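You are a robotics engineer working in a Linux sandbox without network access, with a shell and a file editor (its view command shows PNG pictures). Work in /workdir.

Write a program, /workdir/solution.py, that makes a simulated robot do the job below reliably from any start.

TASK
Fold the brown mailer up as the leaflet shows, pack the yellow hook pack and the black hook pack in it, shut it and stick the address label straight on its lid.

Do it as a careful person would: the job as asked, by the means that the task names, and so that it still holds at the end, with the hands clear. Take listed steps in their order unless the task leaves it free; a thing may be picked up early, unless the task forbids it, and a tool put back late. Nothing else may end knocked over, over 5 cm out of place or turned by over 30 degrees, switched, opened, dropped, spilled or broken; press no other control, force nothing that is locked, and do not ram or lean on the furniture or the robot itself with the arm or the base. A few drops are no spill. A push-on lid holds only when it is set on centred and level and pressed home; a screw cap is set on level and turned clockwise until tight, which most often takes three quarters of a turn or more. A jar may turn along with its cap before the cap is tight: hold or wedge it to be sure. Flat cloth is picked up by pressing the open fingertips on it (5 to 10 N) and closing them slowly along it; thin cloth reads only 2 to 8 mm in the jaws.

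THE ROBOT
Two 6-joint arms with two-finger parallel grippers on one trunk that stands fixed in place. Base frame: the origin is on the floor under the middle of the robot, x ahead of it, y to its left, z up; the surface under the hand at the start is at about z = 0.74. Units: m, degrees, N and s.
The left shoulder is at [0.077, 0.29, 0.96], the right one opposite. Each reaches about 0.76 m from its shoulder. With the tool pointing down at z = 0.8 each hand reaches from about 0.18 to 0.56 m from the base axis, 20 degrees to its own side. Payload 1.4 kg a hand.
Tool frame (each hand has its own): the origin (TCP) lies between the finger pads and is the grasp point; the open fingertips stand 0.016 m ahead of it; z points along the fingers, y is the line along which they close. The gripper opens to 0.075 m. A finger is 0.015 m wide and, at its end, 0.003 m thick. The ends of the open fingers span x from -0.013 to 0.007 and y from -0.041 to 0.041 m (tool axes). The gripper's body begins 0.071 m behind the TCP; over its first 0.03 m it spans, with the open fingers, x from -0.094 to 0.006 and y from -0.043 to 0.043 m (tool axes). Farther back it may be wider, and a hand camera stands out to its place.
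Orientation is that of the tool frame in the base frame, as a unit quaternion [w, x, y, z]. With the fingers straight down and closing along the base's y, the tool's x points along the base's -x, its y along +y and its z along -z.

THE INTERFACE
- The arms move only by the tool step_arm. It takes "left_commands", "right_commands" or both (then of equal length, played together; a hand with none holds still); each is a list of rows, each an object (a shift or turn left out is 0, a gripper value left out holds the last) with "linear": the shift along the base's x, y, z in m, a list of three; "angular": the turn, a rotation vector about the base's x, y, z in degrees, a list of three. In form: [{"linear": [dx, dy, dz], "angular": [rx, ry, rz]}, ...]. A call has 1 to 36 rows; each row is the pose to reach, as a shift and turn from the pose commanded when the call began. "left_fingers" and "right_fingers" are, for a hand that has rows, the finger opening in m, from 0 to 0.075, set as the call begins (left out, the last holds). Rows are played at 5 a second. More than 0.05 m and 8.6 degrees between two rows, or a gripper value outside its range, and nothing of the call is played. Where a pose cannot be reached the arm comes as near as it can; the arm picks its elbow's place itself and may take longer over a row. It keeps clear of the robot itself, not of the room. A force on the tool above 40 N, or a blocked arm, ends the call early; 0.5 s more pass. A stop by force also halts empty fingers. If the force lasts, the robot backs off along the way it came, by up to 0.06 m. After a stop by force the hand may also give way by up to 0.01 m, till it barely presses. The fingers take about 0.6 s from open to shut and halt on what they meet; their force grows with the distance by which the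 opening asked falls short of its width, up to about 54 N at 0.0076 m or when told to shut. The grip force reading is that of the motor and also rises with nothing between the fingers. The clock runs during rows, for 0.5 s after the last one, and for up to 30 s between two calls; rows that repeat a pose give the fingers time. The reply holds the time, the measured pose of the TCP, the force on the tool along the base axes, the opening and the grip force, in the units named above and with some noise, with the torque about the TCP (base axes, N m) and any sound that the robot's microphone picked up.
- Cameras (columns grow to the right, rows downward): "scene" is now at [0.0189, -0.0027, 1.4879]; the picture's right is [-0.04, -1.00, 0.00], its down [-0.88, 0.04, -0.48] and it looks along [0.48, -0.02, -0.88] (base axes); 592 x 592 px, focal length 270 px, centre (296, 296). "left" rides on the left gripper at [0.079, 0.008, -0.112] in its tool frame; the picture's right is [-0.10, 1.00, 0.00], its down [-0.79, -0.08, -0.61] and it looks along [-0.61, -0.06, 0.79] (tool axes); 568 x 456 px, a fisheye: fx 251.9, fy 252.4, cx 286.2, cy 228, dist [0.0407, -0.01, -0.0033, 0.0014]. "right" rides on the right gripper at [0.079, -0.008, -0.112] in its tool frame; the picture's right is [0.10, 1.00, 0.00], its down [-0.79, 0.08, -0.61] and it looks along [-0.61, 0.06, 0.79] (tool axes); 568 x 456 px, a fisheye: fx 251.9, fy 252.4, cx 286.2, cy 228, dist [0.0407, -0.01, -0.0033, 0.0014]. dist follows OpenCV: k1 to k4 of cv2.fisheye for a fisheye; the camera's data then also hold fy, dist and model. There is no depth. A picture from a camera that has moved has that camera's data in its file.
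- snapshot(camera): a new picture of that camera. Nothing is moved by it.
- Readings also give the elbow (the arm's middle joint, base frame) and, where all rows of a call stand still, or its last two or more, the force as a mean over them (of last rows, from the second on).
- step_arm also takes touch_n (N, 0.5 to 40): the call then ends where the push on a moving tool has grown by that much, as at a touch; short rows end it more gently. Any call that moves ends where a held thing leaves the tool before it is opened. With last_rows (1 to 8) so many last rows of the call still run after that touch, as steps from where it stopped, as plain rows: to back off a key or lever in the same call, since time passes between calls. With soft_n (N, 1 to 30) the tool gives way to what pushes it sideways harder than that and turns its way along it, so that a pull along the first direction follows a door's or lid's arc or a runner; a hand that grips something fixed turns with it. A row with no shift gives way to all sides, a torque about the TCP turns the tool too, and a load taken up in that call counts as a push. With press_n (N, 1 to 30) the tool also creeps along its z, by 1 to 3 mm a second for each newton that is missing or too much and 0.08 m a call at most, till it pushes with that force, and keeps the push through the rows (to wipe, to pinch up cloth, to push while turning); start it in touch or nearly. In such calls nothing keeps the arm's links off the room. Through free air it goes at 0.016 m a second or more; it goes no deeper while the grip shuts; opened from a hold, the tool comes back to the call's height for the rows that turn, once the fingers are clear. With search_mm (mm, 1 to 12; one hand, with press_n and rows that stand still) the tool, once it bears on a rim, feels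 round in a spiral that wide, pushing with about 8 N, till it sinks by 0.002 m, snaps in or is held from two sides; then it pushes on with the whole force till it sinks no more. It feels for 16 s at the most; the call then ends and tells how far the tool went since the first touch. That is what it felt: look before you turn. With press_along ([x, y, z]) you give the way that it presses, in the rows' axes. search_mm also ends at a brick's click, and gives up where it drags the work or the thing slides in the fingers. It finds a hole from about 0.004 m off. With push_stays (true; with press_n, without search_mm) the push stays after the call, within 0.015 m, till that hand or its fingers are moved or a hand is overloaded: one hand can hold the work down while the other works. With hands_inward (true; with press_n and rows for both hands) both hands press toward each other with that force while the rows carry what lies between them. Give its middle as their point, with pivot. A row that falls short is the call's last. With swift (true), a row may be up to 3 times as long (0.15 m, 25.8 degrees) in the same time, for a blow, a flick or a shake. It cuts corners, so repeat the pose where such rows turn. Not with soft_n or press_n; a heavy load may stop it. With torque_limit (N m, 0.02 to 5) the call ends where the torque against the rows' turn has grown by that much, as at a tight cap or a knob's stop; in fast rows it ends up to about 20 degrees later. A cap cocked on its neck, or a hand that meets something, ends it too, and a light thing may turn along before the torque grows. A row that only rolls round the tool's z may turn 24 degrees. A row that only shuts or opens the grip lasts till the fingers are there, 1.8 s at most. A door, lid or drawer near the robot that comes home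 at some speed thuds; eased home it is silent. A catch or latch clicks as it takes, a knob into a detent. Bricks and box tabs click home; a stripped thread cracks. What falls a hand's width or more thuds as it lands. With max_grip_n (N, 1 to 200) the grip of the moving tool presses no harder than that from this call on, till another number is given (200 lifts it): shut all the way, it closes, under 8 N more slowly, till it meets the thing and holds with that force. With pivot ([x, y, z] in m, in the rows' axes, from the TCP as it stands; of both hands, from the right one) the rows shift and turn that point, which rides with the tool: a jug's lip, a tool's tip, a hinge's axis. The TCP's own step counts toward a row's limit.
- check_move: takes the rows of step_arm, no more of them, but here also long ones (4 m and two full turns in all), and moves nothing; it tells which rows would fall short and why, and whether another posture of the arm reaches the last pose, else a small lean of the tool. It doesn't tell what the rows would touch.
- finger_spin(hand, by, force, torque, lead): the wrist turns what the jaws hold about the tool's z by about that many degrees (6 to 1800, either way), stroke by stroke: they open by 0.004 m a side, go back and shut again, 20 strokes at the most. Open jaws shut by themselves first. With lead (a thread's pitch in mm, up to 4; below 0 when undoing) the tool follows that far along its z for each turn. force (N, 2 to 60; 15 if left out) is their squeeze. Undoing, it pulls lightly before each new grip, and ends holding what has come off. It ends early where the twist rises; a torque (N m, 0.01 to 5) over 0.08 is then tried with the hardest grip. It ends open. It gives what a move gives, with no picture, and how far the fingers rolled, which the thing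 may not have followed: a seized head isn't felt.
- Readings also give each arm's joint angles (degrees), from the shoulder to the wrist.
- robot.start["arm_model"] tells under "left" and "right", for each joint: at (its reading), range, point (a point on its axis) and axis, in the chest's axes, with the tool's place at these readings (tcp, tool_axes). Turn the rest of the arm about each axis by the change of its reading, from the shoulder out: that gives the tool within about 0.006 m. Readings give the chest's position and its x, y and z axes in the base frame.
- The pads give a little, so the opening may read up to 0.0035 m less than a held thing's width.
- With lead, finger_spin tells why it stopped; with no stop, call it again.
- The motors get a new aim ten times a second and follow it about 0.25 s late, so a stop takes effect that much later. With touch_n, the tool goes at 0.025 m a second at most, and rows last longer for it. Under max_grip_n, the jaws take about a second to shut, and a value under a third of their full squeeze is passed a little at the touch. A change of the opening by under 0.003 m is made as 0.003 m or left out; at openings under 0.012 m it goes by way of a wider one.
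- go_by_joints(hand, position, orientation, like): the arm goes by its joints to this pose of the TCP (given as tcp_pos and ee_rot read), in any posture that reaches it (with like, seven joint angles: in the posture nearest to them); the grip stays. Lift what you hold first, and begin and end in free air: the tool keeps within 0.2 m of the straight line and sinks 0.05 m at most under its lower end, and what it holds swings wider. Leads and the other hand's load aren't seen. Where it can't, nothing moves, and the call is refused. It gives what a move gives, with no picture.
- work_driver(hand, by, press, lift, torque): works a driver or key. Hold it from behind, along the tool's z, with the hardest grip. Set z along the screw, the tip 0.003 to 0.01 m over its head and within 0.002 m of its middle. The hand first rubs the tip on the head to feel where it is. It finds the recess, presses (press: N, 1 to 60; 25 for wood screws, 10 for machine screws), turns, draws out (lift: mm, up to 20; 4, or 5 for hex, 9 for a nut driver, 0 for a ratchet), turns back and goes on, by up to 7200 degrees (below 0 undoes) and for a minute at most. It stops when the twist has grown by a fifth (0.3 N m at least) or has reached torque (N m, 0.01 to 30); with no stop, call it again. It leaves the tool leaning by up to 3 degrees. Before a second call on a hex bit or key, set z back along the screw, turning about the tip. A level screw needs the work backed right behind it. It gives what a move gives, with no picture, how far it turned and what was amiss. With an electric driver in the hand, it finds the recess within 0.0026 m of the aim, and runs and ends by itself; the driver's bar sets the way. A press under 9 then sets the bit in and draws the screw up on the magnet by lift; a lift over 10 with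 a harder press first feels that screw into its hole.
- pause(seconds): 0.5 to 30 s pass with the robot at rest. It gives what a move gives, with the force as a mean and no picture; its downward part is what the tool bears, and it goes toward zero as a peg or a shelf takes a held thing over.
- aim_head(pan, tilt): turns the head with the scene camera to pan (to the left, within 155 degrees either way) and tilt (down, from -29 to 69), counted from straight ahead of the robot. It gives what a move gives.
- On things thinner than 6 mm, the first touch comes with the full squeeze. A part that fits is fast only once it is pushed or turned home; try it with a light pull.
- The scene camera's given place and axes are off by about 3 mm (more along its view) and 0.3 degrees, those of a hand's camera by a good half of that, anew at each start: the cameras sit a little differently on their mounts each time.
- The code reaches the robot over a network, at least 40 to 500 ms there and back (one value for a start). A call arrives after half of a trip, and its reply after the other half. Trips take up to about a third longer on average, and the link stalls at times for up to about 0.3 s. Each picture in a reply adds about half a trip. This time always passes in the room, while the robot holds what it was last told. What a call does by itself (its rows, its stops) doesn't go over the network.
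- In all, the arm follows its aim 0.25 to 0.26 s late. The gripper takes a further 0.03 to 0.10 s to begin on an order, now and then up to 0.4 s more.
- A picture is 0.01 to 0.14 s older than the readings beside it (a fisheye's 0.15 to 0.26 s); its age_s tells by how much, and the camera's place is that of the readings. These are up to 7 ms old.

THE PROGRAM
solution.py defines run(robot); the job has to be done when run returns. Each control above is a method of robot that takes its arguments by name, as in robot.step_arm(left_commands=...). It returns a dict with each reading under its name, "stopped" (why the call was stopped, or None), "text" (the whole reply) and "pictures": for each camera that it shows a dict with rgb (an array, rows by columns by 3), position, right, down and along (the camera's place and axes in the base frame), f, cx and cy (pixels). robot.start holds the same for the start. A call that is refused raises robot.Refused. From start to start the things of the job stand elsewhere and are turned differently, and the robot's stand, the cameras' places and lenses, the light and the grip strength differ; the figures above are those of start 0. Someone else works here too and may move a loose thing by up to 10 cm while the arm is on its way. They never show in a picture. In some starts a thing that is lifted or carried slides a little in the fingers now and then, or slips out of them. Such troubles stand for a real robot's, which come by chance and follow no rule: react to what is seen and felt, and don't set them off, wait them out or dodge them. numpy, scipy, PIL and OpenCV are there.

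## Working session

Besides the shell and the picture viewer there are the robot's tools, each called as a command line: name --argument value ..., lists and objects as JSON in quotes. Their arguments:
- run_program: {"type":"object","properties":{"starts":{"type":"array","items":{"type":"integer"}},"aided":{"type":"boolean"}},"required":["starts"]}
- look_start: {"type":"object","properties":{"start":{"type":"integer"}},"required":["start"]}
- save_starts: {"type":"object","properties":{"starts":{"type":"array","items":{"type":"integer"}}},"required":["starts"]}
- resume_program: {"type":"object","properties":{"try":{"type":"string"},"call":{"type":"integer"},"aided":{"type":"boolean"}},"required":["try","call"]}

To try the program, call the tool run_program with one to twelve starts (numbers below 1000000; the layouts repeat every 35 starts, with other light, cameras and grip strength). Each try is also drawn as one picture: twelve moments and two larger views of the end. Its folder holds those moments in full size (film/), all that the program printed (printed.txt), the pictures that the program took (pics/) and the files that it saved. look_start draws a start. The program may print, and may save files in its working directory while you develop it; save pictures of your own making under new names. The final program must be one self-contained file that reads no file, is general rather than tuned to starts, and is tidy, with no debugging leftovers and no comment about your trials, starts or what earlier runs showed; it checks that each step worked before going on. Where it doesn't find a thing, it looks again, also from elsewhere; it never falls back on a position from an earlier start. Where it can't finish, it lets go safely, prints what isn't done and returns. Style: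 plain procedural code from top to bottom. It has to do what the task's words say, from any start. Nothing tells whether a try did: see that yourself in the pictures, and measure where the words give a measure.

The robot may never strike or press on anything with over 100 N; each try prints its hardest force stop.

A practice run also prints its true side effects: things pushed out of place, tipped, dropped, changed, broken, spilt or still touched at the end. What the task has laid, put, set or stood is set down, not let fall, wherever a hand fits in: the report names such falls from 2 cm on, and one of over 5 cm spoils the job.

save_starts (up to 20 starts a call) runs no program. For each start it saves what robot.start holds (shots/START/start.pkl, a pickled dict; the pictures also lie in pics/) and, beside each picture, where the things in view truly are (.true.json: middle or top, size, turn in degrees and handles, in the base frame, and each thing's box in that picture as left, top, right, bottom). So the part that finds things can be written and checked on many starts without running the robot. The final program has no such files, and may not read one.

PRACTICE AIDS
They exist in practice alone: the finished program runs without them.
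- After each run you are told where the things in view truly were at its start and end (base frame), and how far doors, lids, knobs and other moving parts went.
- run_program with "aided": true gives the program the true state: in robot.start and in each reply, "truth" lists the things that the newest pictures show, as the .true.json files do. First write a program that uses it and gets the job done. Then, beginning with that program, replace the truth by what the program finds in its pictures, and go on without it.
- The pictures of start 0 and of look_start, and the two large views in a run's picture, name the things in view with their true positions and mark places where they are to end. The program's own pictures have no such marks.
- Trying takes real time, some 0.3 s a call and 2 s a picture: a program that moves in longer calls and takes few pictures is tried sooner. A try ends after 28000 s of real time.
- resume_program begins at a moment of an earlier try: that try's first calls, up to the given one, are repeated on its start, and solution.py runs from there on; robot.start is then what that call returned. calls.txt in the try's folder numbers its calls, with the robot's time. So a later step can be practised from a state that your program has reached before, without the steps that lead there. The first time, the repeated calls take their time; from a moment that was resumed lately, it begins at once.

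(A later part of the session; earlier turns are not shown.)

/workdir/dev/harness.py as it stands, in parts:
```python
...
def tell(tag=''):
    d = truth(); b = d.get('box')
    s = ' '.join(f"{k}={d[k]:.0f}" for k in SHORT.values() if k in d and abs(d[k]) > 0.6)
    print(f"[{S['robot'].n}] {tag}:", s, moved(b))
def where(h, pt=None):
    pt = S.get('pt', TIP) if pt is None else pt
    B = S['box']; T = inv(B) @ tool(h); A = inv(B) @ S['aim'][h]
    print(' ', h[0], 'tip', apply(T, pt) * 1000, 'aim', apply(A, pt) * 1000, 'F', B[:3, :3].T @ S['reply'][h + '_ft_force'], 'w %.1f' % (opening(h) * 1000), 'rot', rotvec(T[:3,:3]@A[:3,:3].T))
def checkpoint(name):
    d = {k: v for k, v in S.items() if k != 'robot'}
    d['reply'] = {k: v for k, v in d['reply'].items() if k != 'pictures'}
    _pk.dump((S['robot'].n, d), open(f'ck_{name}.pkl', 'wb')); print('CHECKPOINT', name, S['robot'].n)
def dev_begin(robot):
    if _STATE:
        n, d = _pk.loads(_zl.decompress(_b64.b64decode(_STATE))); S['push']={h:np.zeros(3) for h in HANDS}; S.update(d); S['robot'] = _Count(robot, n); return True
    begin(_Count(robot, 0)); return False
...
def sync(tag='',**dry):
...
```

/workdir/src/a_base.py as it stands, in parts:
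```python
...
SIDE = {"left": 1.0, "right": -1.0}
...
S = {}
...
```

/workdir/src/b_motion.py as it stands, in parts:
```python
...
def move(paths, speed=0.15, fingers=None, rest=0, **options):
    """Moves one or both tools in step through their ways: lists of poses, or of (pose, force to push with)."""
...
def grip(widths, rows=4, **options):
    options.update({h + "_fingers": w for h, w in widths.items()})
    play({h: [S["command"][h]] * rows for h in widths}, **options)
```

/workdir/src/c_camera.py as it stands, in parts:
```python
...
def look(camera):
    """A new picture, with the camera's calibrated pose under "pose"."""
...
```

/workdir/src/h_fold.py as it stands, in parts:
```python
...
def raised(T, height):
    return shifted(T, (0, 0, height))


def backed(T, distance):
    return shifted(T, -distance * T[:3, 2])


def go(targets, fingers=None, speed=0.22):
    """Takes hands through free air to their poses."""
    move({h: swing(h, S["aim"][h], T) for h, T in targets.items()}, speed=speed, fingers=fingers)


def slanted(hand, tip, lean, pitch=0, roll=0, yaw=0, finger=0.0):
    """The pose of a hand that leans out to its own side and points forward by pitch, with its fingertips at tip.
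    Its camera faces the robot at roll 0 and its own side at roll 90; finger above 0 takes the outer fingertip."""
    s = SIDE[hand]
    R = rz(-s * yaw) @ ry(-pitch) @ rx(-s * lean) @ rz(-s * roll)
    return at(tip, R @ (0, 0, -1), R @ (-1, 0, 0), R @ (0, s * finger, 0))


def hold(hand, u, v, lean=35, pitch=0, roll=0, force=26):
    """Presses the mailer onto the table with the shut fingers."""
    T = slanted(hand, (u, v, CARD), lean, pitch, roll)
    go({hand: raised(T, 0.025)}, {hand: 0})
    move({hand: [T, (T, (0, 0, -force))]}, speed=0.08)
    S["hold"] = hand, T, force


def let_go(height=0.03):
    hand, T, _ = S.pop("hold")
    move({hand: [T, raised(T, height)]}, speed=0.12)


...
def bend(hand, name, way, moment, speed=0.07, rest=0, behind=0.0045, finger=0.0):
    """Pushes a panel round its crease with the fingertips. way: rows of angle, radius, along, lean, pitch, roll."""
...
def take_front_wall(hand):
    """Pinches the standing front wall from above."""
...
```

```bash
cd /workdir; cat src/d_blank.py src/e_setup.py src/f_model.py
```

```text
# ---------------------------------------------------------------- the flat blank
# The mailer's frame: origin under the middle of its floor, x toward the lid, y to the left, z up.

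CARD = 0.003
HALF_OUTLINE = np.array([
    (-117.5, 12), (-117.5, 85), (-116, 85), (-116, 116), (-101, 138), (-63, 138), (-57.5, 138), (-57.5, 149),
    (-52.5, 149), (-49.5, 216), (49.5, 216), (52.5, 149), (57.5, 149), (57.5, 138), (63, 138), (101, 138),
    (116, 116), (116, 85), (119, 83), (130, 102), (145, 114), (168, 128), (201, 128), (219.5, 78), (227.5, 73),
    (267, 73), (278, 69), (282, 58), (282, 0)]) / 1000
OUTLINE = np.vstack([HALF_OUTLINE, HALF_OUTLINE[::-1] * [1, -1]])


def edge_points(polygon, step=0.004):
    """Points along the long sides of a clockwise polygon, with their outward normals."""
    points, normals = [], []
    for a, b in zip(polygon, np.roll(polygon, -1, 0)):
        length = np.linalg.norm(b - a)
        for t in np.arange(0.004, length - 0.003, step) if length > 0.012 else []:
            points.append([*(a + (b - a) * t / length), CARD])
            normals.append([(a[1] - b[1]) / length, (b[0] - a[0]) / length, 0])
    return np.array(points), np.array(normals)


def find_edges(picture, camera, points, normals, reach):
    """Seeks the step from card to table across each point; gives which were found, where, and the normals."""
    uv = project(picture, points, camera)
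    along = project(picture, points + 1e-4 * np.cross(normals, [0, 0, 1]), camera) - uv
    across = np.c_[-along[:, 1], along[:, 0]] / np.linalg.norm(along, axis=1, keepdims=True)
    across *= np.sign(np.sum(across * (project(picture, points + 1e-4 * normals, camera) - uv), 1))[:, None]
    steps = np.arange(-reach - 6, reach + 6.1, 0.5)
    line = sample(picture["smooth"], uv[:, None] + steps[None, :, None] * across[:, None])
    red = redness(line)
    fall = (line[:, 10:-14, 0] - line[:, 14:-10, 0]) * ((red[:, 4:-20] > 0.02) & (red[:, 24:] < -0.05))
    i, k = np.arange(len(uv)), np.clip(fall.argmax(1), 1, fall.shape[1] - 2)
    a, b, c = fall[i, k - 1], fall[i, k], fall[i, k + 1]
    found = (b > 8) & (a > 0) & (c > 0) & (b >= a) & (b >= c)
    t = steps[12 + k] + 0.25 * (a - c) / np.minimum(a - 2 * b + c, -1e-6)
    return found, uv + t[:, None] * across, across


def fit_outline(picture, camera_of, count, reaches, stiffness):
    """Fits count numbers, which give the camera's pose in the mailer's frame, to the blank's outline."""
    points, normals = edge_points(OUTLINE)
    x = np.zeros(count)
    for reach in reaches:
        found, at, across = find_edges(picture, camera_of(x), points, normals, reach)
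        if found.sum() < 40:
            return x, 0
        start = x
        fit = least_squares(lambda y: np.r_[
            np.sum((project(picture, points[found], camera_of(y)) - at[found]) * across[found], 1),
            (y - start) * (0.5 if reach > 15 else 0.02), y * stiffness], x, loss="cauchy", f_scale=reach / 4)
        x = fit.x
    return x, int(np.sum(np.abs(fit.fun[:found.sum()]) < 1))


def on_table(x, y, yaw):
    return pose(rz(yaw), (x, y, TABLE))


def yaw_of(T):
    return np.degrees(np.arctan2(T[1, 0], T[0, 0]))


def find_blank(picture):
    """The pose of the flat blank in a scene picture, or None."""
    cell = 0.006
    xs, ys = np.arange(-0.25, 1.15, cell), np.arange(-0.75, 0.95, cell)
    red = redness(plan_view(picture, pose(p=(0, 0, TABLE + CARD)), xs, ys))
    vote = (np.clip((red - 0.03) / 0.03, 0, 1) - np.clip((-red - 0.03) / 0.04, 0, 1)).astype(np.float32)
    best, half = (0, None), 52
    for yaw in range(-180, 180, 3):
        shape = np.zeros((2 * half + 1, 2 * half + 1), np.uint8)
        corners = (OUTLINE @ rz(yaw)[:2, :2].T)[:, ::-1] / cell + half
        cv2.fillPoly(shape, [np.round(corners * 16).astype(np.int32)], 1, shift=4)
        weights = 2.0 * shape - cv2.dilate(shape, np.ones((7, 7), np.uint8))
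        _, score, _, (j, i) = cv2.minMaxLoc(cv2.matchTemplate(vote, weights.astype(np.float32), cv2.TM_CCORR))
        if score > best[0]:
            best = score, on_table(xs[i + half], ys[j + half], yaw)
    if best[1] is None:
        return None
    placed = lambda x: best[1] @ pose(rz(x[0]), (x[1] / 1000, x[2] / 1000, 0))
    x, hits = fit_outline(picture, lambda x: inv(placed(x)) @ picture["pose"], 3, (6, 4, 3, 2), 0)
    return placed(x) if hits > 120 else None


def calibrate_head(picture, blank):
    """Corrects the scene camera's pose so that the blank has its true size and shape on the table."""
    x, hits = fit_outline(picture, lambda x: inv(blank) @ picture["pose"] @ small(x), 6, (3, 2, 2),
                          vec(2, 2, 2, 0.2, 0.2, 0.1))
    if hits > 120:
        S["head error"] = S.get("head error", np.eye(4)) @ small(x)


def sight_blank(hand, blank):
    """Measures the tool's true pose from a picture of the blank and adds it to the arm's calibration."""
    picture = look(hand)
    guess = inv(blank) @ picture["pose"]
    camera_of = lambda x: pose(turn(x[:3]) @ guess[:3, :3], guess[:3, 3] + x[3:] / 1000)
    sights = S.setdefault("sights", {h: [] for h in HANDS})[hand]
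    x, hits = fit_outline(picture, camera_of, 6, (60, 40, 30, 20, 12, 6, 4, 3)[3 * (len(sights) > 1):], 0)
    if hits < 70:
        return False
    sights.append((picture["joints"], blank @ camera_of(x) @ inv(S["mount"][hand])))
    spread = vec(1, 1.5, 1.5, 5, 4, 3, 0.7, 0.7, 0.7, 12, 8, 4, 0.4, 0.4, 0.7, 2.5, 2.5, 2.5, 0.6, 0.6)
    usual = np.r_[np.zeros(18), 0.6, 0.6]

    def misfit(error):
        out = [(error - usual) / spread]
        for q, seen in sights:
            T = true_pose(hand, q, error)
            out += [rotvec(T[:3, :3] @ seen[:3, :3].T) / 0.35, (T[:3, 3] - seen[:3, 3]) / 0.001]
        return np.concatenate(out)

    S["error"][hand] = least_squares(misfit, S["error"][hand], loss="soft_l1", f_scale=2, max_nfev=8).x
    S["aim"][hand] = tool(hand)
    return True


# ---------------------------------------------------------------- getting ready

def hand_pose(tip, pointing=(0, 0, -1), camera_side=(-1, 0, 0), point=TIP):
    """The tool pose that puts a point of the tool at tip, fingers along pointing, hand camera to camera_side."""
    z = unit(pointing)
    x = unit(np.asarray(camera_side, float) - z * (z @ np.asarray(camera_side, float)))
    R = np.stack([x, np.cross(z, x), z], 1)
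    return pose(R, np.asarray(tip, float) - R @ point)


def park(*hands):
    move({h: swing(h, S["aim"][h], pose(DOWN, (0.29, 0.33 * SIDE[h], 0.99))) for h in hands}, speed=0.22)


def calibrate_arm(hand, blank):
    s = SIDE[hand]
    centre = blank[:3, 3]
    toward = np.degrees(np.arctan2(centre[1] - 0.3 * s, centre[0] - 0.06))
    for dx, dy, height, yaw, pitch, lean in ((0, 0.04, 0.13, 0, 0, 0), (-0.08, 0.1, 0.08, -30, -25, 0),
                                             (-0.04, -0.05, 0.07, 70, 0, -25), (0.08, 0, 0.07, 90, -10, 20),
                                             (0.1, 0.06, 0.08, 0, -30, 20), (0.06, 0.1, 0.07, -80, -10, -20),
                                             (-0.06, 0.06, 0.06, -60, 10, 20), (0, 0.06, 0.1, 20, 10, -15)):
        R = rz(toward) @ ry(pitch) @ rx(s * lean) @ rz(s * yaw) @ DOWN
        T = pose(R, centre + vec(dx, s * dy, height))
        if motor_joints(hand, T)[1] > 3:
            move({hand: swing(hand, S["aim"][hand], T)}, speed=0.2, rest=1)
            sight_blank(hand, blank)



# ---------------------------------------------------------------- the mailer's panels

def make_panels():
    """For each panel: its parent, its crease (x out along the flat panel, z up) and its outline in the flat blank."""
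    panels = {}

    def add(name, parent, origin, heading, outline):
        crease = pose(rz(heading), (origin[0] / 1000, origin[1] / 1000, CARD / 2))
        panels[name] = parent, crease, np.c_[np.array(outline, float), np.full(len(outline), 1.5)] / 1000

    def both(half):
        return half + [(x, -y) for x, y in half[::-1]]

    add("floor", None, (0, 0), 0, both([(-56.5, 88), (56.5, 88)]))
    add("front", "floor", (-56.5, 0), 180, both([(-107.5, 1), (-110.5, 7), (-117.5, 10), (-117.5, 85), (-56.5, 85)]))
    add("back", "floor", (56.5, 0), 0, both([(56.5, 85), (117.5, 85)]))
    add("lid", "back", (117.5, 0), 0, both([(117.5, 77), (227.5, 77)]))
    add("flap", "lid", (227.5, 0), 0, both([(227.5, 73), (267, 73), (278, 69), (282, 58)]))
    ear = [(60, 85), (60, 138), (101, 138), (116, 116), (116, 85)]
    for hand, s in SIDE.items():
        for name, parent, y, outline in (
                ("front ear", "front", 85, [(-x, y) for x, y in ear]), ("back ear", "back", 85, ear),
                ("wing", "lid", 77, [(119, 77), (119, 83), (130, 102), (145, 114), (168, 128), (201, 128), (219.5, 77)]),
                ("outer", "floor", 88.2, [(-57.5, 88.2), (-57.5, 149.3), (57.5, 149.3), (57.5, 88.2)]),
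                ("top", hand + " outer", 149.3, [(-52.5, 149.3), (-52.5, 156.1), (52.5, 156.1), (52.5, 149.3)]),
                ("inner", hand + " top", 156.1, [(-52.5, 156.1), (-49.5, 216), (49.5, 216), (52.5, 156.1)])):
            add(f"{hand} {name}", parent, (0, s * y), s * 90, [(x, s * y) for x, y in outline])
    return panels


PANELS = make_panels()


def placing(name, angles):
    """Takes points of the flat blank to where a panel has them at these crease angles, in the mailer's frame."""
    parent, crease, _ = PANELS[name]
    if parent is None:
        return np.eye(4)
    return placing(parent, angles) @ crease @ pose(ry(-angles[name])) @ inv(crease)


def crease_frame(name):
    return placing(PANELS[name][0], S["angles"]) @ PANELS[name][1]


def on_arc(name, angle, radius, along=0.0, behind=0.0):
    """The point, in the mailer's frame, that lies behind a panel's middle plane when its crease is at this angle."""
    return apply(crease_frame(name) @ pose(ry(-angle)), (radius, along, -behind))
```

```bash
cd /workdir; cat src/h_fold.py; cat dev/harness.py dev/build.py dev/x5.py
```

```text
# ---------------------------------------------------------------- folding

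def other(hand):
    return "left" if hand == "right" else "right"


def at(tip, pointing, camera_side, finger=(0, 0, 0)):
    """A tool pose from the mailer's frame. finger leads from between the fingertips to the one that is put at tip."""
    R = hand_pose((0, 0, 0), pointing, camera_side)[:3, :3]
    point = TIP + vec(0, np.linalg.norm(finger) * np.sign(R[:, 1] @ finger), 0)
    S["pt"] = point
    return S["box"] @ hand_pose(tip, pointing, camera_side, point)


def along_box(v):
    return S["box"][:3, :3] @ np.asarray(v, float)


def raised(T, height):
    return shifted(T, (0, 0, height))


def backed(T, distance):
    return shifted(T, -distance * T[:3, 2])


def go(targets, fingers=None, speed=0.22):
    """Takes hands through free air to their poses."""
    move({h: swing(h, S["aim"][h], T) for h, T in targets.items()}, speed=speed, fingers=fingers)


def slanted(hand, tip, lean, pitch=0, roll=0, yaw=0, finger=0.0):
    """The pose of a hand that leans out to its own side and points forward by pitch, with its fingertips at tip.
    Its camera faces the robot at roll 0 and its own side at roll 90; finger above 0 takes the outer fingertip."""
    s = SIDE[hand]
    R = rz(-s * yaw) @ ry(-pitch) @ rx(-s * lean) @ rz(-s * roll)
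    return at(tip, R @ (0, 0, -1), R @ (-1, 0, 0), R @ (0, s * finger, 0))


def hold(hand, u, v, lean=35, pitch=0, roll=0, force=26):
    """Presses the mailer onto the table with the shut fingers."""
    T = slanted(hand, (u, v, CARD), lean, pitch, roll)
    go({hand: raised(T, 0.025)}, {hand: 0})
    move({hand: [T, (T, (0, 0, -force))]}, speed=0.08)
    S["hold"] = hand, T, force


def let_go(height=0.03):
    hand, T, _ = S.pop("hold")
    move({hand: [T, raised(T, height)]}, speed=0.12)


def work(hand, steps, **options):
    """Moves a hand through poses and forces, while the holding hand pushes the other way."""
    steps = [step if isinstance(step, tuple) else (step, np.zeros(3)) for step in steps]
    paths = {hand: steps}
    if "hold" in S:
        holder, T, force = S["hold"]
        paths[holder] = [(T, vec(-0.5 * push[0], -0.5 * push[1], -force)) for _, push in steps]
    return move(paths, **options)


def tangent(name, angle):
    return along_box((crease_frame(name) @ pose(ry(-angle)))[:3, 2])


def outward(name, angle):
    return along_box((crease_frame(name) @ pose(ry(-angle)))[:3, 0])


def angle_at(name, point):
    """The angle at which a panel passes through a point of the base frame."""
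    x, _, z = apply(inv(S["box"] @ crease_frame(name)), point)
    return (np.degrees(np.arctan2(z, x)) + 90) % 360 - 90


def feel_table(hand, T):
    """Sets the fingertip on the table at pose T, and gives how much higher than thought it lies."""
    move({hand: [raised(T, 0.008), T, (T, (0, 0, -3))]}, speed=0.06, rest=1)
    return tool(hand)[2, 3] - T[2, 3]


def flick(hand, name, u):
    """Pushes a fingertip against a flat ear's edge and drags the edge up, so that it stays a little up."""
    edge = lambda a, r=0.053: slanted(hand, on_arc(name, a, r, -SIDE[hand] * u, 0.0015), 8, finger=0.03)
    go({hand: raised(edge(0, 0.06), 0.03)}, {hand: 0.06})
    level = feel_table(hand, edge(0, 0.06))
    start, down, inward = raised(edge(0, 0.06), level), vec(0, 0, -1.5), -5 * outward(name, 0)
    work(hand, [raised(start, 0.002), start, (start, down), (raised(edge(0), level), down + inward)], speed=0.02, rest=2)
    work(hand, [(raised(edge(0), level), inward)], rest=2)
    work(hand, [(raised(edge(a), level), 1.2 * tangent(name, a) - 5 * outward(name, a)) for a in (8, 16, 24, 32)],
         speed=0.03, rest=8)
    brief(hand,name)
    work(hand, [raised(edge(32), level), raised(edge(32, 0.065), level)], speed=0.08)
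    return level


def bend(hand, name, way, moment, speed=0.07, rest=0, behind=0.0045, finger=0.0):
    """Pushes a panel round its crease with the fingertips. way: rows of angle, radius, along, lean, pitch, roll."""
    way = np.array(way, float)
    legs = [np.linspace(a, b, 1 + max(1, int(abs(b[0] - a[0]) / 12)))[1:] for a, b in zip(way, way[1:])]
    steps = []
    for angle, radius, along, *attitude in np.vstack([way[:1]] + legs):
        T = slanted(hand, on_arc(name, angle, radius, along, behind), *attitude, finger=finger)
        steps.append((T, moment / radius * np.clip((angle - S["angles"][name]) / 20, 0, 1) * tangent(name, angle)))
        check(hand, T, {name: angle})
    work(hand, steps, speed=speed, rest=rest)


def drag(goal, spots):
    """Presses both hands on the mailer, at spots in its own frame, and slides it to the goal pose."""
    ways = {h: [hand_pose(apply(between(S["box"], goal, f), (*spots[h], CARD)), (0, -0.4 * SIDE[h], -1), (-1, 0.6 * SIDE[h], 0))
                for f in np.linspace(0, 1, 7)] for h in HANDS}
    go({h: raised(way[0], 0.04) for h, way in ways.items()}, {h: 0 for h in HANDS})
    paths = {}
    for hand, way in ways.items():
        pull = 1.8 * (way[-1][:3, 3] - way[-2][:3, 3]) / (np.linalg.norm(way[-1][:3, 3] - way[-2][:3, 3]) + 0.001)
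        down = vec(0, 0, -8)
        paths[hand] = [way[0], (way[0], down)] + [(T, down + pull) for T in way[1:]] + [(way[-1], down), way[-1], raised(way[-1], 0.04)]
    move(paths, speed=0.08)


def lift_by_ear(hand):
    """Gets under a front ear, pinches it and lifts the front wall by it. Tells whether the ear was caught."""
    s, name = SIDE[hand], hand + " front ear"
    level = flick(hand, name, -0.08)
    under = lambda a, r, u, lean, w: raised(slanted(hand, on_arc(name, a, r, s * u, 0.0015), lean, finger=w / 2), level)
    work(hand, [raised(under(0, 0.066, 0.085, 25, 0.03), 0.015)], fingers={hand: 0.03})
    work(hand, [raised(under(0, r, 0.085, 30, 0.03), 0.0015) for r in (0.064, 0.045)], speed=0.04)
    brief(hand,name)
    work(hand, [under(20, 0.04, 0.088, 38, 0.03), under(35, 0.032, 0.094, 42, 0.03), under(48, 0.026, 0.097, 42, 0.018)], speed=0.05)
    pinch = under(48, 0.026, 0.097, 42, 0.003)
    work(hand, [pinch], fingers={hand: 0}, rest=3)
    brief(hand,name)
    caught = opening(hand) > 0.001
    if caught:
        crease = S["box"] @ crease_frame("front")
        turned = lambda a: crease @ pose(ry(-a)) @ inv(crease) @ pinch
        work(hand, [(turned(a), vec(0, 0, 2.5)) for a in (5, 15, 30, 40)], speed=0.05, rest=8)
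        work(hand, [turned(20)])
    work(hand, [S["aim"][hand]], fingers={hand: 0.02}, rest=2)
    work(hand, [backed(S["aim"][hand], 0.06)])
    return caught


def take_front_wall(hand):
    """Pinches the standing front wall from above."""
    angle = S["angles"]["front"]
    T = slanted(hand, on_arc("front", angle, 0.032, -0.03 * SIDE[hand]), 30, 90 - angle, 90)
    go({hand: backed(T, 0.055)}, {hand: 0.035})
    move({hand: T}, speed=0.1)
    grip({hand: 0})
    return T

import pickle as _pk, base64 as _b64, zlib as _zl
np.set_printoptions(precision=1, suppress=True, linewidth=200)
class _Count:
    def __init__(s, r, n): s._r = r; s.n = n; s.start = r.start; s.Refused = r.Refused; s.truth = {}; s.last=None
    def __getattr__(s, k):
        f = getattr(s._r, k)
        def g(*a, **kw):
            out = f(*a, **kw); s.n += 1
            if isinstance(out, dict):
                s.last = out.get('truth')
                extra = [l for l in out.get('text', '').split('\n') if any(w in l for w in ('stopped', 'reach', 'leant', 'sound', 'click', 'heard', 'clear', 'left the', 'thud', 'slid'))]
                if extra and k!="check_move": print('  !', s.n, ' | '.join(extra)[:300])
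            return out
        return g
SHORT = {'front wall': 'F', 'back wall': 'B', 'lid': 'Lid', 'tuck flap': 'T', 'left front ear': 'lfe', 'right front ear': 'rfe', 'left back ear': 'lbe', 'right back ear': 'rbe',
         'left outer wall': 'lo', 'left wall top': 'lt', 'left inner wall': 'li', 'right outer wall': 'ro', 'right wall top': 'rt', 'right inner wall': 'ri', 'left lid wing': 'lw', 'right lid wing': 'rw'}
def truth():
    d = {}
    for t in S['robot'].last or []:
        if t['name'] == 'brown mailer': d['box'] = t
        elif t['name'][13:] in SHORT: d[SHORT[t['name'][13:]]] = t['now']
        elif t['name'] == 'address label': d['label'] = t
    return d
def tell(tag=''):
    d = truth(); b = d.get('box')
    s = ' '.join(f"{k}={d[k]:.0f}" for k in SHORT.values() if k in d and abs(d[k]) > 0.6)
    print(f"[{S['robot'].n}] {tag}:", s, moved(b))
def where(h, pt=None):
    pt = S.get('pt', TIP) if pt is None else pt
    B = S['box']; T = inv(B) @ tool(h); A = inv(B) @ S['aim'][h]
    print(' ', h[0], 'tip', apply(T, pt) * 1000, 'aim', apply(A, pt) * 1000, 'F', B[:3, :3].T @ S['reply'][h + '_ft_force'], 'w %.1f' % (opening(h) * 1000), 'rot', rotvec(T[:3,:3]@A[:3,:3].T))
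def checkpoint(name):
    d = {k: v for k, v in S.items() if k != 'robot'}
    d['reply'] = {k: v for k, v in d['reply'].items() if k != 'pictures'}
    _pk.dump((S['robot'].n, d), open(f'ck_{name}.pkl', 'wb')); print('CHECKPOINT', name, S['robot'].n)
def dev_begin(robot):
    if _STATE:
        n, d = _pk.loads(_zl.decompress(_b64.b64decode(_STATE))); S['push']={h:np.zeros(3) for h in HANDS}; S.update(d); S['robot'] = _Count(robot, n); return True
    begin(_Count(robot, 0)); return False
def keep(name, obj): _pk.dump(obj, open(name + '.pkl', 'wb'))
def moved(b):
    if not b: return ''
    s = '| box %s %s t%s' % (b['centre'], b['yaw'] + 90, b['tilt'])
    if s == S.get('_moved'): return ''
    S['_moved'] = s; return s

LONG={'F':'front','B':'back','Lid':'lid','T':'flap',**{a[0]+k:f'{a} {n}' for a in HANDS for k,n in dict(fe='front ear',be='back ear',o='outer',t='top',i='inner',w='wing').items()}}
def check(*a,**k): pass
def sync(tag='',**dry):
    if globals().get('DRY'): S['angles'].update({LONG[k]:v for k,v in dry.items()}); return
    d=truth(); b=d.get('box'); tell(tag)
    S['angles'].update({LONG[k]:v for k,v in dry.items()})
    S['angles'].update({n:d[k] for k,n in LONG.items() if k in d})
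    if b:
        T=on_table(b['centre'][0],b['centre'][1],b['yaw']+90)
        if '_off' not in S: S['_off']=S['box'][:3,3]-T[:3,3]
        S['box']=shifted(T,S['_off'])

def brief(hand,name):
    p=apply(inv(S['box']@crease_frame(name))@tool(hand),S['pt'])*1000; F=(S['box']@crease_frame(name))[:3,:3].T@S['reply'][hand+'_ft_force']; k=[k for k,n in LONG.items() if n==name][0]
    print(f'({p[0]:.1f},{p[2]+1.5:.1f}|{F[0]:.0f},{F[2]:.0f}|{truth().get(k,-99):.1f})',end=' ')
import sys,glob,pickle,base64,zlib
# build.py experiment.py [checkpoint.pkl]
src=''.join(open(f).read() for f in sorted(glob.glob('/workdir/src/[a-y]_*.py')))
st=''
if len(sys.argv)>2:
    raw=open(sys.argv[2],'rb').read(); st=base64.b64encode(zlib.compress(raw)).decode(); print('resume at call',pickle.loads(raw)[0])
open('/workdir/solution.py','w').write(src+open('/workdir/dev/harness.py').read()+f'\n_STATE={st!r}\n'+open(sys.argv[1]).read())
compile(open('/workdir/solution.py').read(),'s','exec')
def run(robot):
    dev_begin(robot); robot=S['robot']; S['angles']={n:0. for n in PANELS}
    hand,holder='right','left'; s=SIDE[hand]
    move({hand:S['aim'][hand]}); sync()
    goal=on_table(0.39,0.0,6)
    drag(goal,{h:(0,SIDE[h]*0.13) for h in HANDS})
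    if globals().get('DRY'): S['box']=goal
    sync('dragged')
    hold(holder,-0.035,-s*0.02,40)
    print(lift_by_ear(hand)); let_go(); sync('ear',F=16,rfe=25)
    hold(holder,0.03,-s*0.02,40)
    al=-s*0.03; a0=S['angles']['front']
    def P(a,out=0):
        T=slanted(hand,on_arc('front',a,0.061,al,0.0015)-[0.005+out,0,0],25,20,90)
        return backed(T,-0.011)
    go({hand:raised(P(a0,0.012),0.04)},{hand:0}); 
    push=lambda a:(P(a),along_box(4*ry(-min(30,90-a))[:,0]))
    work(hand,[P(a0,0.012),P(a0,0.002),push(a0+2),push(40)],speed=0.06); where(hand); tell(40)
    work(hand,[push(55),push(70)],speed=0.06); where(hand); tell(70)
    bend(hand,'front',[(85,0.049,al,25,20,90),(120,0.048,al,30,10,90)],0.2); where(hand); tell(120)
    bend(hand,'front',[(120,0.048,al,30,10,90),(145,0.048,al,30,5,90)],0.2,rest=20); where(hand); tell(145); look(hand)
    bend(hand,'front',[(145,0.048,al,30,5,90),(70,0.05,al,30,20,90)],0.0); work(hand,[raised(S['aim'][hand],0.06)])
    let_go(0.09); sync('rel',F=85); look(hand)
    checkpoint('a')
```

```bash
cd /workdir; cat dev/dry.py dev/show.py dev/lib.py; cat dev/x5_walls.py; cat shots/0/pics/*scene*.true.json | head -c 3500
```

```text
# dry run of solution.py on an ideal robot: reach, wrist distance, hand-hand and hand-table clearance
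import runpy,sys,numpy as np,io,contextlib,os
from scipy.spatial import cKDTree
from scipy.spatial.transform import Rotation
G=runpy.run_path('/workdir/solution.py'); G=G['run'].__globals__; S=G['S']
C={'__name__':'x'}; exec(open('/workdir/dev/col.py').read().replace('step=0.003','step=0.006'),C)
import functools,pickle
FR,X=pickle.load(open('/workdir/dev/spheres.pkl','rb'))
parts=functools.lru_cache(None)(lambda h,w:np.vstack(list(C['parts'](h,w).values())))
class Any(dict):
    def __missing__(s,k): return 90.
class R:
    Refused=Exception; start={}; n=0
    def step_arm(s,**k):
        rep=dict(S['reply']); rep.update(stopped=None,text='',truth=[]); rows={}
        for h in('left','right'):
            if h+'_fingers' in k: rep[h+'_gripper_width']=k[h+'_fingers']
            Cm=S['command'][h]
            rows[h]=[G['pose'](G['turn'](r['angular'])@Cm[:3,:3],Cm[:3,3]+r['linear']) for r in k.get(h+'_commands',[])]
            if rows[h]:
                q=G['motor_joints'](h,S['aim'][h])[0]; T=G['arm_frames'](h,q)[4]
                rep[h+'_tcp_pos']=T[:3,3]; rep[h+'_ee_rot']=np.roll(Rotation.from_matrix(T[:3,:3]).as_quat(),1)
        n=max(map(len,rows.values())); worst=[999]*4; mar={}; plate=99
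        for i in sorted(set(list(range(0,n,2))+[n-1])):
            fr={};P={}
            for h in rows:
                q,m=G['joints_for'](h,rows[h][i] if rows[h] else S['command'][h]); fr[h]=G['arm_frames'](h,q)
                if m<mar.get(h,(99,))[0]: mar[h]=(round(m),np.round(q))
                P[h]=G['apply'](G['true_pose'](h,q),parts(h,round(float(rep[h+'_gripper_width']),2)))
                plate=min(plate,1000*np.maximum(P[h][:,0]-0.162,P[h][:,2]-0.856).min())
            Q={h:np.array([G['apply'](fr[h][k],c[:3]/1000)*1000 for k,c in zip(FR,X)]) for h in fr}
            d=[(np.linalg.norm(Q['left'][:,None]-Q['right'][None],axis=-1)-X[:,3,None]-X[None,:,3]).min(),999]
            d+=[cKDTree(P['left']).query(P['right'],distance_upper_bound=.05)[0].min()*1000]
            worst[:3]=np.minimum(worst[:3],d)
        if all(rows.values()) or 1:
            A={h:G['apply'](S['aim'][h],parts(h,round(float(rep[h+'_gripper_width']),2))) for h in rows}; ga=cKDTree(A['left']).query(A['right'],distance_upper_bound=.05)[0].min()*1000
        bad=[f'plate {plate:.0f}']*int(plate<3)+[f'aims {ga:.0f}']*int(ga<15)+[f'{h} margin {m}' for h,m in mar.items() if m[0]<2]+[f'arms {worst[0]:.0f}']*int(worst[0]<15)+[f'hands {worst[2]:.0f}']*int(worst[2]<12 and not any(np.any(S['push'][h][:2]) for h in rows))
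        if bad:
            import traceback
            st=[f for f in traceback.extract_stack() if f.filename.endswith('solution.py') and f.name not in('play','move','g')]
            msg='>'.join(f'{f.name}:{f.lineno}' for f in st)+f' {st[-1].line[:40]} -> '+'; '.join(bad)
            key=tuple(f.lineno for f in st)
            if key!=getattr(s,'ln',0): sys.stderr.write(msg+'\n')
            s.ln=key
        return rep
    def pause(s,**k): return dict(S['reply'])
PART=functools.lru_cache(None)(lambda h,w:C['parts'](h,w))
def gaps(h,T,w,ang):
    import cv2
    out=[]; T=G['inv'](S['box'])@T; tip=G['apply'](T,S['pt'])
    for part,P in PART(h,round(float(w),3)).items():
        P=G['apply'](T,P); P=P[np.linalg.norm(P-tip,axis=1)>0.012]
        out.append((P[:,2].min()*1000,part,'table'))
        for n,(par,cr,ol) in G['PANELS'].items():
            Q=G['apply'](G['inv'](G['placing'](n,ang)),P); Q=Q[abs(Q[:,2]-0.0015)<0.012]
            Q=Q[np.all((Q[:,:2]>ol[:,:2].min(0)-.012)&(Q[:,:2]<ol[:,:2].max(0)+.012),1)]
            if len(Q):
                c=(ol[:,:2]*1000).astype(np.float32); e=np.array([max(0,-cv2.pointPolygonTest(c,(float(q[0]*1000),float(q[1]*1000)),True)) for q in Q])
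                out.append((np.hypot(e,(Q[:,2]-0.0015)*1000).min()-1.5,part,n))
    return sorted(out)
def check(h,T,ang={},w=None,tag=''):
    g=gaps(h,T,S['reply'][h+'_gripper_width'] if w is None else w,{**S['angles'],**ang})
    if 'hold' in S and S['hold'][0]!=h:
        pt=S['pt']; S['pt']=G['TIP']; g+=[(a,'HOLD '+b,c) for a,b,c in gaps(S['hold'][0],S['hold'][1],0,{**S['angles'],**ang}) if c not in('table','floor') and not c.endswith('outer')]; S['pt']=pt
    bad=[f'{b}/{c} {a:.0f}' for a,b,c in sorted(g) if a<(7 if c not in ang else 4 if b[0]!='f' else -9)]
    if bad: sys.stderr.write(f'  gap {tag}{ {k:round(v) for k,v in ang.items()} }: '+', '.join(bad[:4])+'\n')
G['check']=check
G['look']=lambda c:None; G['truth']=lambda:Any(box=None); G['checkpoint']=lambda n:None; G['DRY']=True
os.chdir('/tmp')
with contextlib.redirect_stdout(io.StringIO()): G['run'](R())
print('dry ok')
import sys,glob,cv2,numpy as np,os
# show.py run [cam] [from:to] ; montage of the run's pictures
run=sys.argv[1]; cam=sys.argv[2] if len(sys.argv)>2 else 'all'
fs=[f for f in sorted(glob.glob(f'/workdir/runs/{run}*/pics/*.png')) if not os.path.basename(f).startswith('000') and (cam=='all' or cam in os.path.basename(f) or (cam=='hand' and 'scene' not in f))]
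if len(sys.argv)>3: fs=eval('fs['+sys.argv[3]+']') if ':' in sys.argv[3] else [fs[int(i)] for i in sys.argv[3].split(',')]
ims=[]
for f in fs:
    im=cv2.imread(f)
    if 'scene' in f:
        c=[int(x) for x in os.environ.get('C','285,290,95').split(',')]
        im=cv2.resize(im[c[1]-c[2]:c[1]+c[2],c[0]-c[2]*5//4:c[0]+c[2]*5//4],(480,384),interpolation=cv2.INTER_CUBIC)
    else: im=im[::-1,::-1][60:444,44:524]
    im=(255*(im/255.)**0.75).astype(np.uint8).copy()
    cv2.putText(im,os.path.basename(f)[:-4],(5,18),0,0.6,(0,0,255),2); ims.append(im)
n=min(len(ims),3 if len(ims) in (3,5,6,9) else 4)
while len(ims)%n: ims.append(np.zeros_like(ims[0]))
M=np.vstack([np.hstack(ims[i:i+n]) for i in range(0,len(ims),n)])
if M.shape[1]>1500: M=cv2.resize(M,None,fx=1500/M.shape[1],fy=1500/M.shape[1],interpolation=cv2.INTER_AREA)
cv2.imwrite('/workdir/dev/m.png',M); print(len(fs))
import sys,glob,pickle,time
exec(''.join(open(f).read() for f in sorted(glob.glob('/workdir/src/[a-y]_*.py'))))
np.set_printoptions(precision=1, suppress=True, linewidth=200)
def prep(p):
    p['smooth']=p['rgb'].astype(np.float32); return p
def gridded(p,frame,xs,ys,gam=0.55):
    im=(255*(np.clip(plan_view(prep(p),frame,xs,ys),0,255)/255)**gam).astype(np.uint8).copy()
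    for t in range(-300,300,10):
        for ax,a in ((0,xs),(1,ys)):
            i=int(np.argmin(abs(a-t/1000)))
            if 0<i<len(a)-1:
                o=im.copy(); cv2.line(o,(0,i) if ax==0 else (i,0),(im.shape[1],i) if ax==0 else (i,im.shape[0]),(255,255,0) if t else (255,0,0),1); im=cv2.addWeighted(o,.35,im,.65,0)
                if t%20==0: cv2.putText(im,str(t),(0,i) if ax==0 else (i,12),0,0.4,(255,0,0),1)
    return im
def lift_by_ear(hand,wall):
    s=SIDE[hand]; e=-1 if wall=='front' else 1
    name=f'{hand} {wall} ear'
    level=flick(hand,name,e*0.08,0.053,5,28)
    scoop(hand,name,e*0.085,0.053,level)
    P=lambda a,r,u,lean,w:raised(slanted(hand,on_arc(name,a,r,-s*e*u,0.0015),lean,finger=w/2),level)
    work(hand,[P(20,0.04,0.088,40,0.025),P(35,0.032,0.094,42,0.025),P(48,0.026,0.097,42,0.016)],speed=0.05,fingers={hand:0.025})
    G=P(48,0.026,0.097,42,0.003)
    work(hand,[G],speed=0.06,fingers={hand:0.0},rest=3); where(hand); tell('pinch')
    C=S['box']@crease_frame(wall)
    rot=lambda a:C@pose(ry(-a))@inv(C)
    def step(a):
        T=rot(a)@G; p=apply(inv(C),apply(T,TIP))*[1,0,1]
        check(hand,T,{wall:a,name:48},w=0.003)
        return T, C[:3,:3]@(0.12*vec(-p[2]/2,0,p[0]+0.01)/(p@p))
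    work(hand,[step(a) for a in (5,15,30,40)],speed=0.05,rest=8); where(hand); tell('lifted')
    work(hand,[rot(20)@G]); grip({hand:0.02}); move({hand:backed(S['aim'][hand],0.06)})
    sync('free',**{wall[0].upper():18,hand[0]+wall[0]+'e':18})
    let_go()
def run(robot):
    dev_begin(robot); robot=S['robot']; S['angles']={n:0. for n in PANELS}
    hand,holder='right','left'; s=SIDE[hand]
    move({hand:S['aim'][hand]}); sync()
    goal=on_table(0.39,0.0,4)
    drag(goal,{h:(0,SIDE[h]*0.13) for h in HANDS})
    if globals().get('DRY'): S['box']=goal
    sync('dragged')
    hold(holder,-0.035,-s*0.02,40)
    lift_by_ear(hand,'front')
    hold(holder,0.03,-s*0.02,40)
    al=-s*0.03; a0=S['angles']['front']
    def P(a,out=0):
        T=slanted(hand,on_arc('front',a,0.061,al,0.0015)-[0.005+out,0,0],25,20,90)
        return backed(T,-0.012)
    go({hand:raised(P(a0,0.012),0.04)},{hand:0}); 
    push=lambda a:(P(a),along_box(4.5*ry(-min(30,90-a))[:,0]))
    work(hand,[P(a0,0.012),P(a0,0.002),push(a0+2),push(40)],speed=0.06); where(hand); tell(40)
    work(hand,[push(55),push(70)],speed=0.06); where(hand); tell(70)
    bend(hand,'front',[(85,0.049,al,25,20,90),(120,0.048,al,30,10,90)],0.22); where(hand); tell(120)
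    bend(hand,'front',[(120,0.048,al,30,10,90),(145,0.048,al,30,5,90)],0.22,rest=20); where(hand); tell(145); look(hand)
    bend(hand,'front',[(145,0.048,al,30,5,90),(70,0.05,al,30,20,90)],0.0); work(hand,[raised(S['aim'][hand],0.06)])
    sync('rel',F=85); look(hand)
    let_go(0.07)
    checkpoint('a')
    go({hand:slanted(hand,(0.06,s*0.16,0.1),12)})
    hold(holder,0.0,-s*0.03,35,0,90)
    lift_by_ear(hand,'back')
    look('scene')
    checkpoint('b')
{"time_s": 0.0, "things": [{"name": "brown mailer", "centre": [0.391, 0.018, 0.741], "size": [0.176, 0.113, 0.003], "yaw": -100.0, "tilt": 0, "foot_top_z": [0.74, 0.743], "box": [252, 287, 314, 327]}, {"name": "hook pack", "centre": [0.32, 0.259, 0.749], "size": [0.072, 0.048, 0.018], "yaw": -74.0, "tilt": 0, "foot_top_z": [0.74, 0.758], "box": [186, 318, 215, 342]}, {"name": "brown mailer inside", "top": [0.395, 0.017, 0.743], "size": [0.132, 0.086], "yaw": -100.0}, {"name": "hook pack", "centre": [0.467, 0.33, 0.749], "size": [0.072, 0.048, 0.018], "yaw": 12.0, "tilt": 0, "foot_top_z": [0.74, 0.758], "box": [175, 277, 194, 300]}, {"name": "address label", "centre": [0.5, -0.372, 0.815], "size": [0.06, 0.085, 0.0], "yaw": -109.0, "tilt": 0, "foot_top_z": [0.814, 0.816], "box": [398, 247, 420, 272]}, {"name": "brown mailer right front ear", "centre": [0.287, -0.075, 0.741], "handles": [[0.288, -0.095, 0.741]], "moves": "turns", "axis": [-0.98, 0.18, 0.0], "pivot": [0.29, -0.05, 0.741], "now": -0.0, "shut_open": [90.0, 0.0], "box": [307, 328, 327, 346]}, {"name": "brown mailer right outer wall", "centre": [0.37, -0.099, 0.741], "moves": "turns", "axis": [-0.98, 0.18, 0.0], "pivot": [0.375, -0.069, 0.741], "now": -0.0, "shut_open": [90.0, 0.0], "box": [310, 293, 334, 330]}, {"name": "brown mailer right wall top", "centre":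 [0.364, -0.133, 0.741], "moves": "turns", "axis": [-0.98, 0.18, 0.0], "pivot": [0.364, -0.129, 0.741], "now": 0.0, "shut_open": [90.0, 0.0], "box": [331, 297, 336, 329]}, {"name": "brown mailer right inner wall", "centre": [0.358, -0.165, 0.741], "handles": [[0.354, -0.187, 0.741]], "moves": "turns", "axis": [-0.98, 0.18, 0.0], "pivot": [0.363, -0.136, 0.741], "now": 0.0, "shut_open": [90.0, 0.0], "box": [333, 297, 355, 331]}, {"name": "brown mailer front wall", "centre": [0.306, 0.033, 0.741], "moves": "turns", "axis": [0.18, 0.98, 0.0], "pivot": [0.336, 0.028, 0.741], "now": 0.0, "shut_open": [90.0, 0.0], "box": [248, 319, 309, 346]}, {"name": "brown mailer right back ear", "centre": [0.456, -0.106, 0.741], "handles": [[0.448, -0.124, 0.741]], "moves": "turns", "axis": [-0.98, 0.18, 0.0], "pivot": [0.462, -0.082, 0.741], "now": 0.0, "shut_open": [90.0, 0.0], "box": [313, 278, 331, 295]}, {"name": "brown mailer left front ear", "centre": [0.327, 0.141, 0.741], "handles": [[0.334, 0.16, 0.741]], "moves": "turns", "axis": [0.98, -0.18, 0.0], "pivot": [0.32, 0.117, 0.741], "now": -0.0, "shut_open": [90.0, 0.0], "box": [232, 318, 252, 338]}, {"name": "brown mailer back wall", "centre": [0.477, 0.002, 0.741], "moves": "turns", "axis": [-0.18, -0.98, 0.0], "pivot": [0.447, 0.008, 0.741], "now": -0.0, "shut_open": [90.0, 0.0], "box": [260, 271, 315, 293]}, {"name": "brown mailer left outer wall", "centre": [0.413, 0.135, 0.741], "moves": "turns", "axis": [0.98, -0.18, 0.0], "pivot": [0.407, 0.105, 0.741], "now": -0.0, "shut_open": [90.0, 0.0], "box": [231, 284, 259, 320]}, {"name": "brown mailer left wall top", "centre": [0.419, 0.168, 0.741], "moves": "turns", "axis": [0.98, -0.18, 0.0], "pivot": [0.418, 0.165, 0.741], "now": 0.0, "shut_open": [90.0, 0.0], "box": [230, 286,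 240, 316]}, {"name": "brown mailer left inner wall", "centre": [0.425, 0.201, 0.741], "handles": [[0.429, 0.223, 0.741]], "moves": "turns", "axis": [0.98, -0.18, 0.0], "pivot": [0.419, 0.171, 0.741], "now": 0.0, "shut_open": [90.0, 0.0], "box": [211, 283, 236, 316]}]}
```

View /workdir/runs/005_start0/pics/015_right.png

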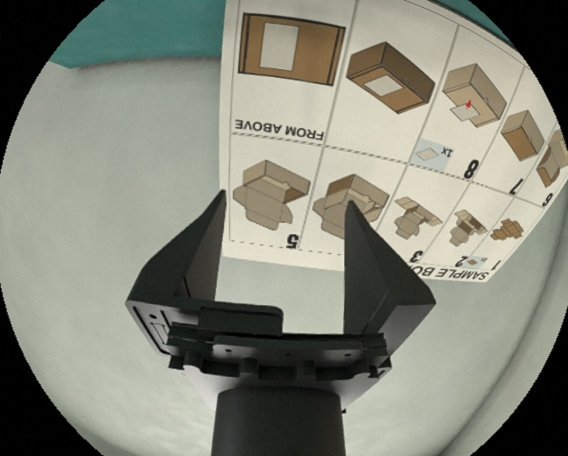

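View /workdir/start0/pics/000_scene.png

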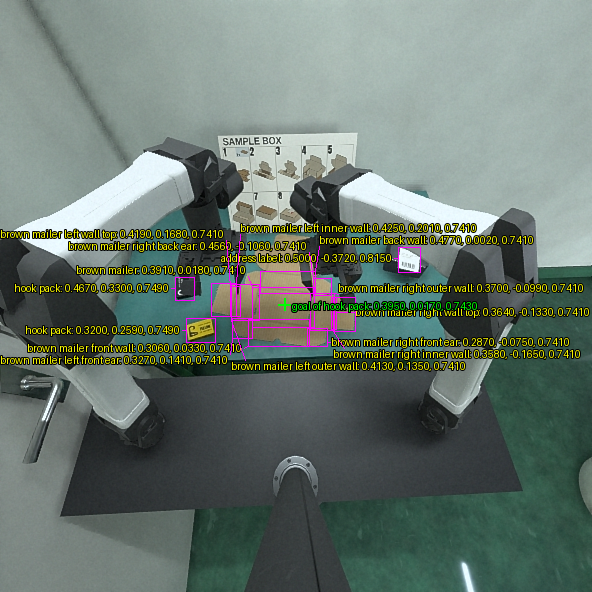

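```bash
cd /workdir; cat > dev/x7.py <<'EOF'
def run(robot):
    dev_begin(robot); robot=S['robot']
    hand,holder='right','left'; s=SIDE[hand]
    under=lambda v:slanted(hand,(0.128-(v+0.05)*0.45,v,0.014),70,0,0,25)
    go({hand:raised(under(-0.16),0.04)},{hand:0})
    G=take_front_wall(holder); where(holder); sync('pinched')
    move({holder:raised(G,0.05)},speed=0.08,rest=2); tell('lifted'); look(hand); look('scene')
    move({hand:[under(-0.16),under(-0.05)]},speed=0.1); where(hand); tell('under')
    move({holder:G},speed=0.08); grip({holder:0.03},2); move({holder:backed(G,0.05)}); sync('down',B=8); look(hand)
    hold(holder,0.0,0.03,35,0,90); sync('held')
    al=s*0.05
    bend(hand,'back',[(12,0.073,al,70,0,0,25),(35,0.075,al,83,0,0,30),(60,0.075,al,75,0,0,30),(85,0.075,al,58,0,0,25)],0.2); where(hand); tell(85); look(hand)
    bend(hand,'back',[(85,0.075,al,58,0,0,25),(42,0.075,al,80,0,0,30)],0.0); sync('rel',B=45)
    let_go(0.09)
    hold(holder,-0.02,0.125,45); sync('held')
    bend(hand,'back',[(42,0.075,al,80,0,0,30),(60,0.07,al,75,0,0,30),(90,0.06,al/2,55,0,0,25),(120,0.052,0,42,0,0,5)],0.2); where(hand); tell(120)
    bend(hand,'back',[(120,0.052,0,42,0,0,5),(150,0.052,0,35,0,0,-5)],0.2,rest=20); where(hand); tell(150); look(hand); look('scene')
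    bend(hand,'back',[(150,0.052,0,35,0,0,-5),(120,0.052,0,42,0,0,5),(90,0.06,al/2,55,0,0,25),(70,0.07,al,70,0,0,30)],0.0)
    move({hand:backed(S['aim'][hand],0.1)}); let_go(0.05); sync('rel',B=85); look('scene')
    checkpoint('b')
EOF
python3 dev/build.py dev/x7.py runs/036_start0/ck_a.pkl && python3 dev/dry.py
```

```text
resume at call 67Traceback (most recent call last):
  File "/workdir/dev/dry.py", line 70, in <module>
    with contextlib.redirect_stdout(io.StringIO()): G['run'](R())
                                                    ~~~~~~~~^^^^^
  File "/workdir/solution.py", line 745, in run
    go({hand:raised(under(-0.16),0.04)},{hand:0})
    ~~^^^^^^^^^^^^^^^^^^^^^^^^^^^^^^^^^^^^^^^^^^^
  File "/workdir/solution.py", line 552, in go
    move({h: swing(h, S["aim"][h], T) for h, T in targets.items()}, speed=speed, fingers=fingers)
    ~~~~^^^^^^^^^^^^^^^^^^^^^^^^^^^^^^^^^^^^^^^^^^^^^^^^^^^^^^^^^^^^^^^^^^^^^^^^^^^^^^^^^^^^^^^^^
  File "/workdir/solution.py", line 218, in move
    raise Failed(f"the {hand} arm cannot reach its pose")
<run_path>.Failed: the right arm cannot reach its pose
```

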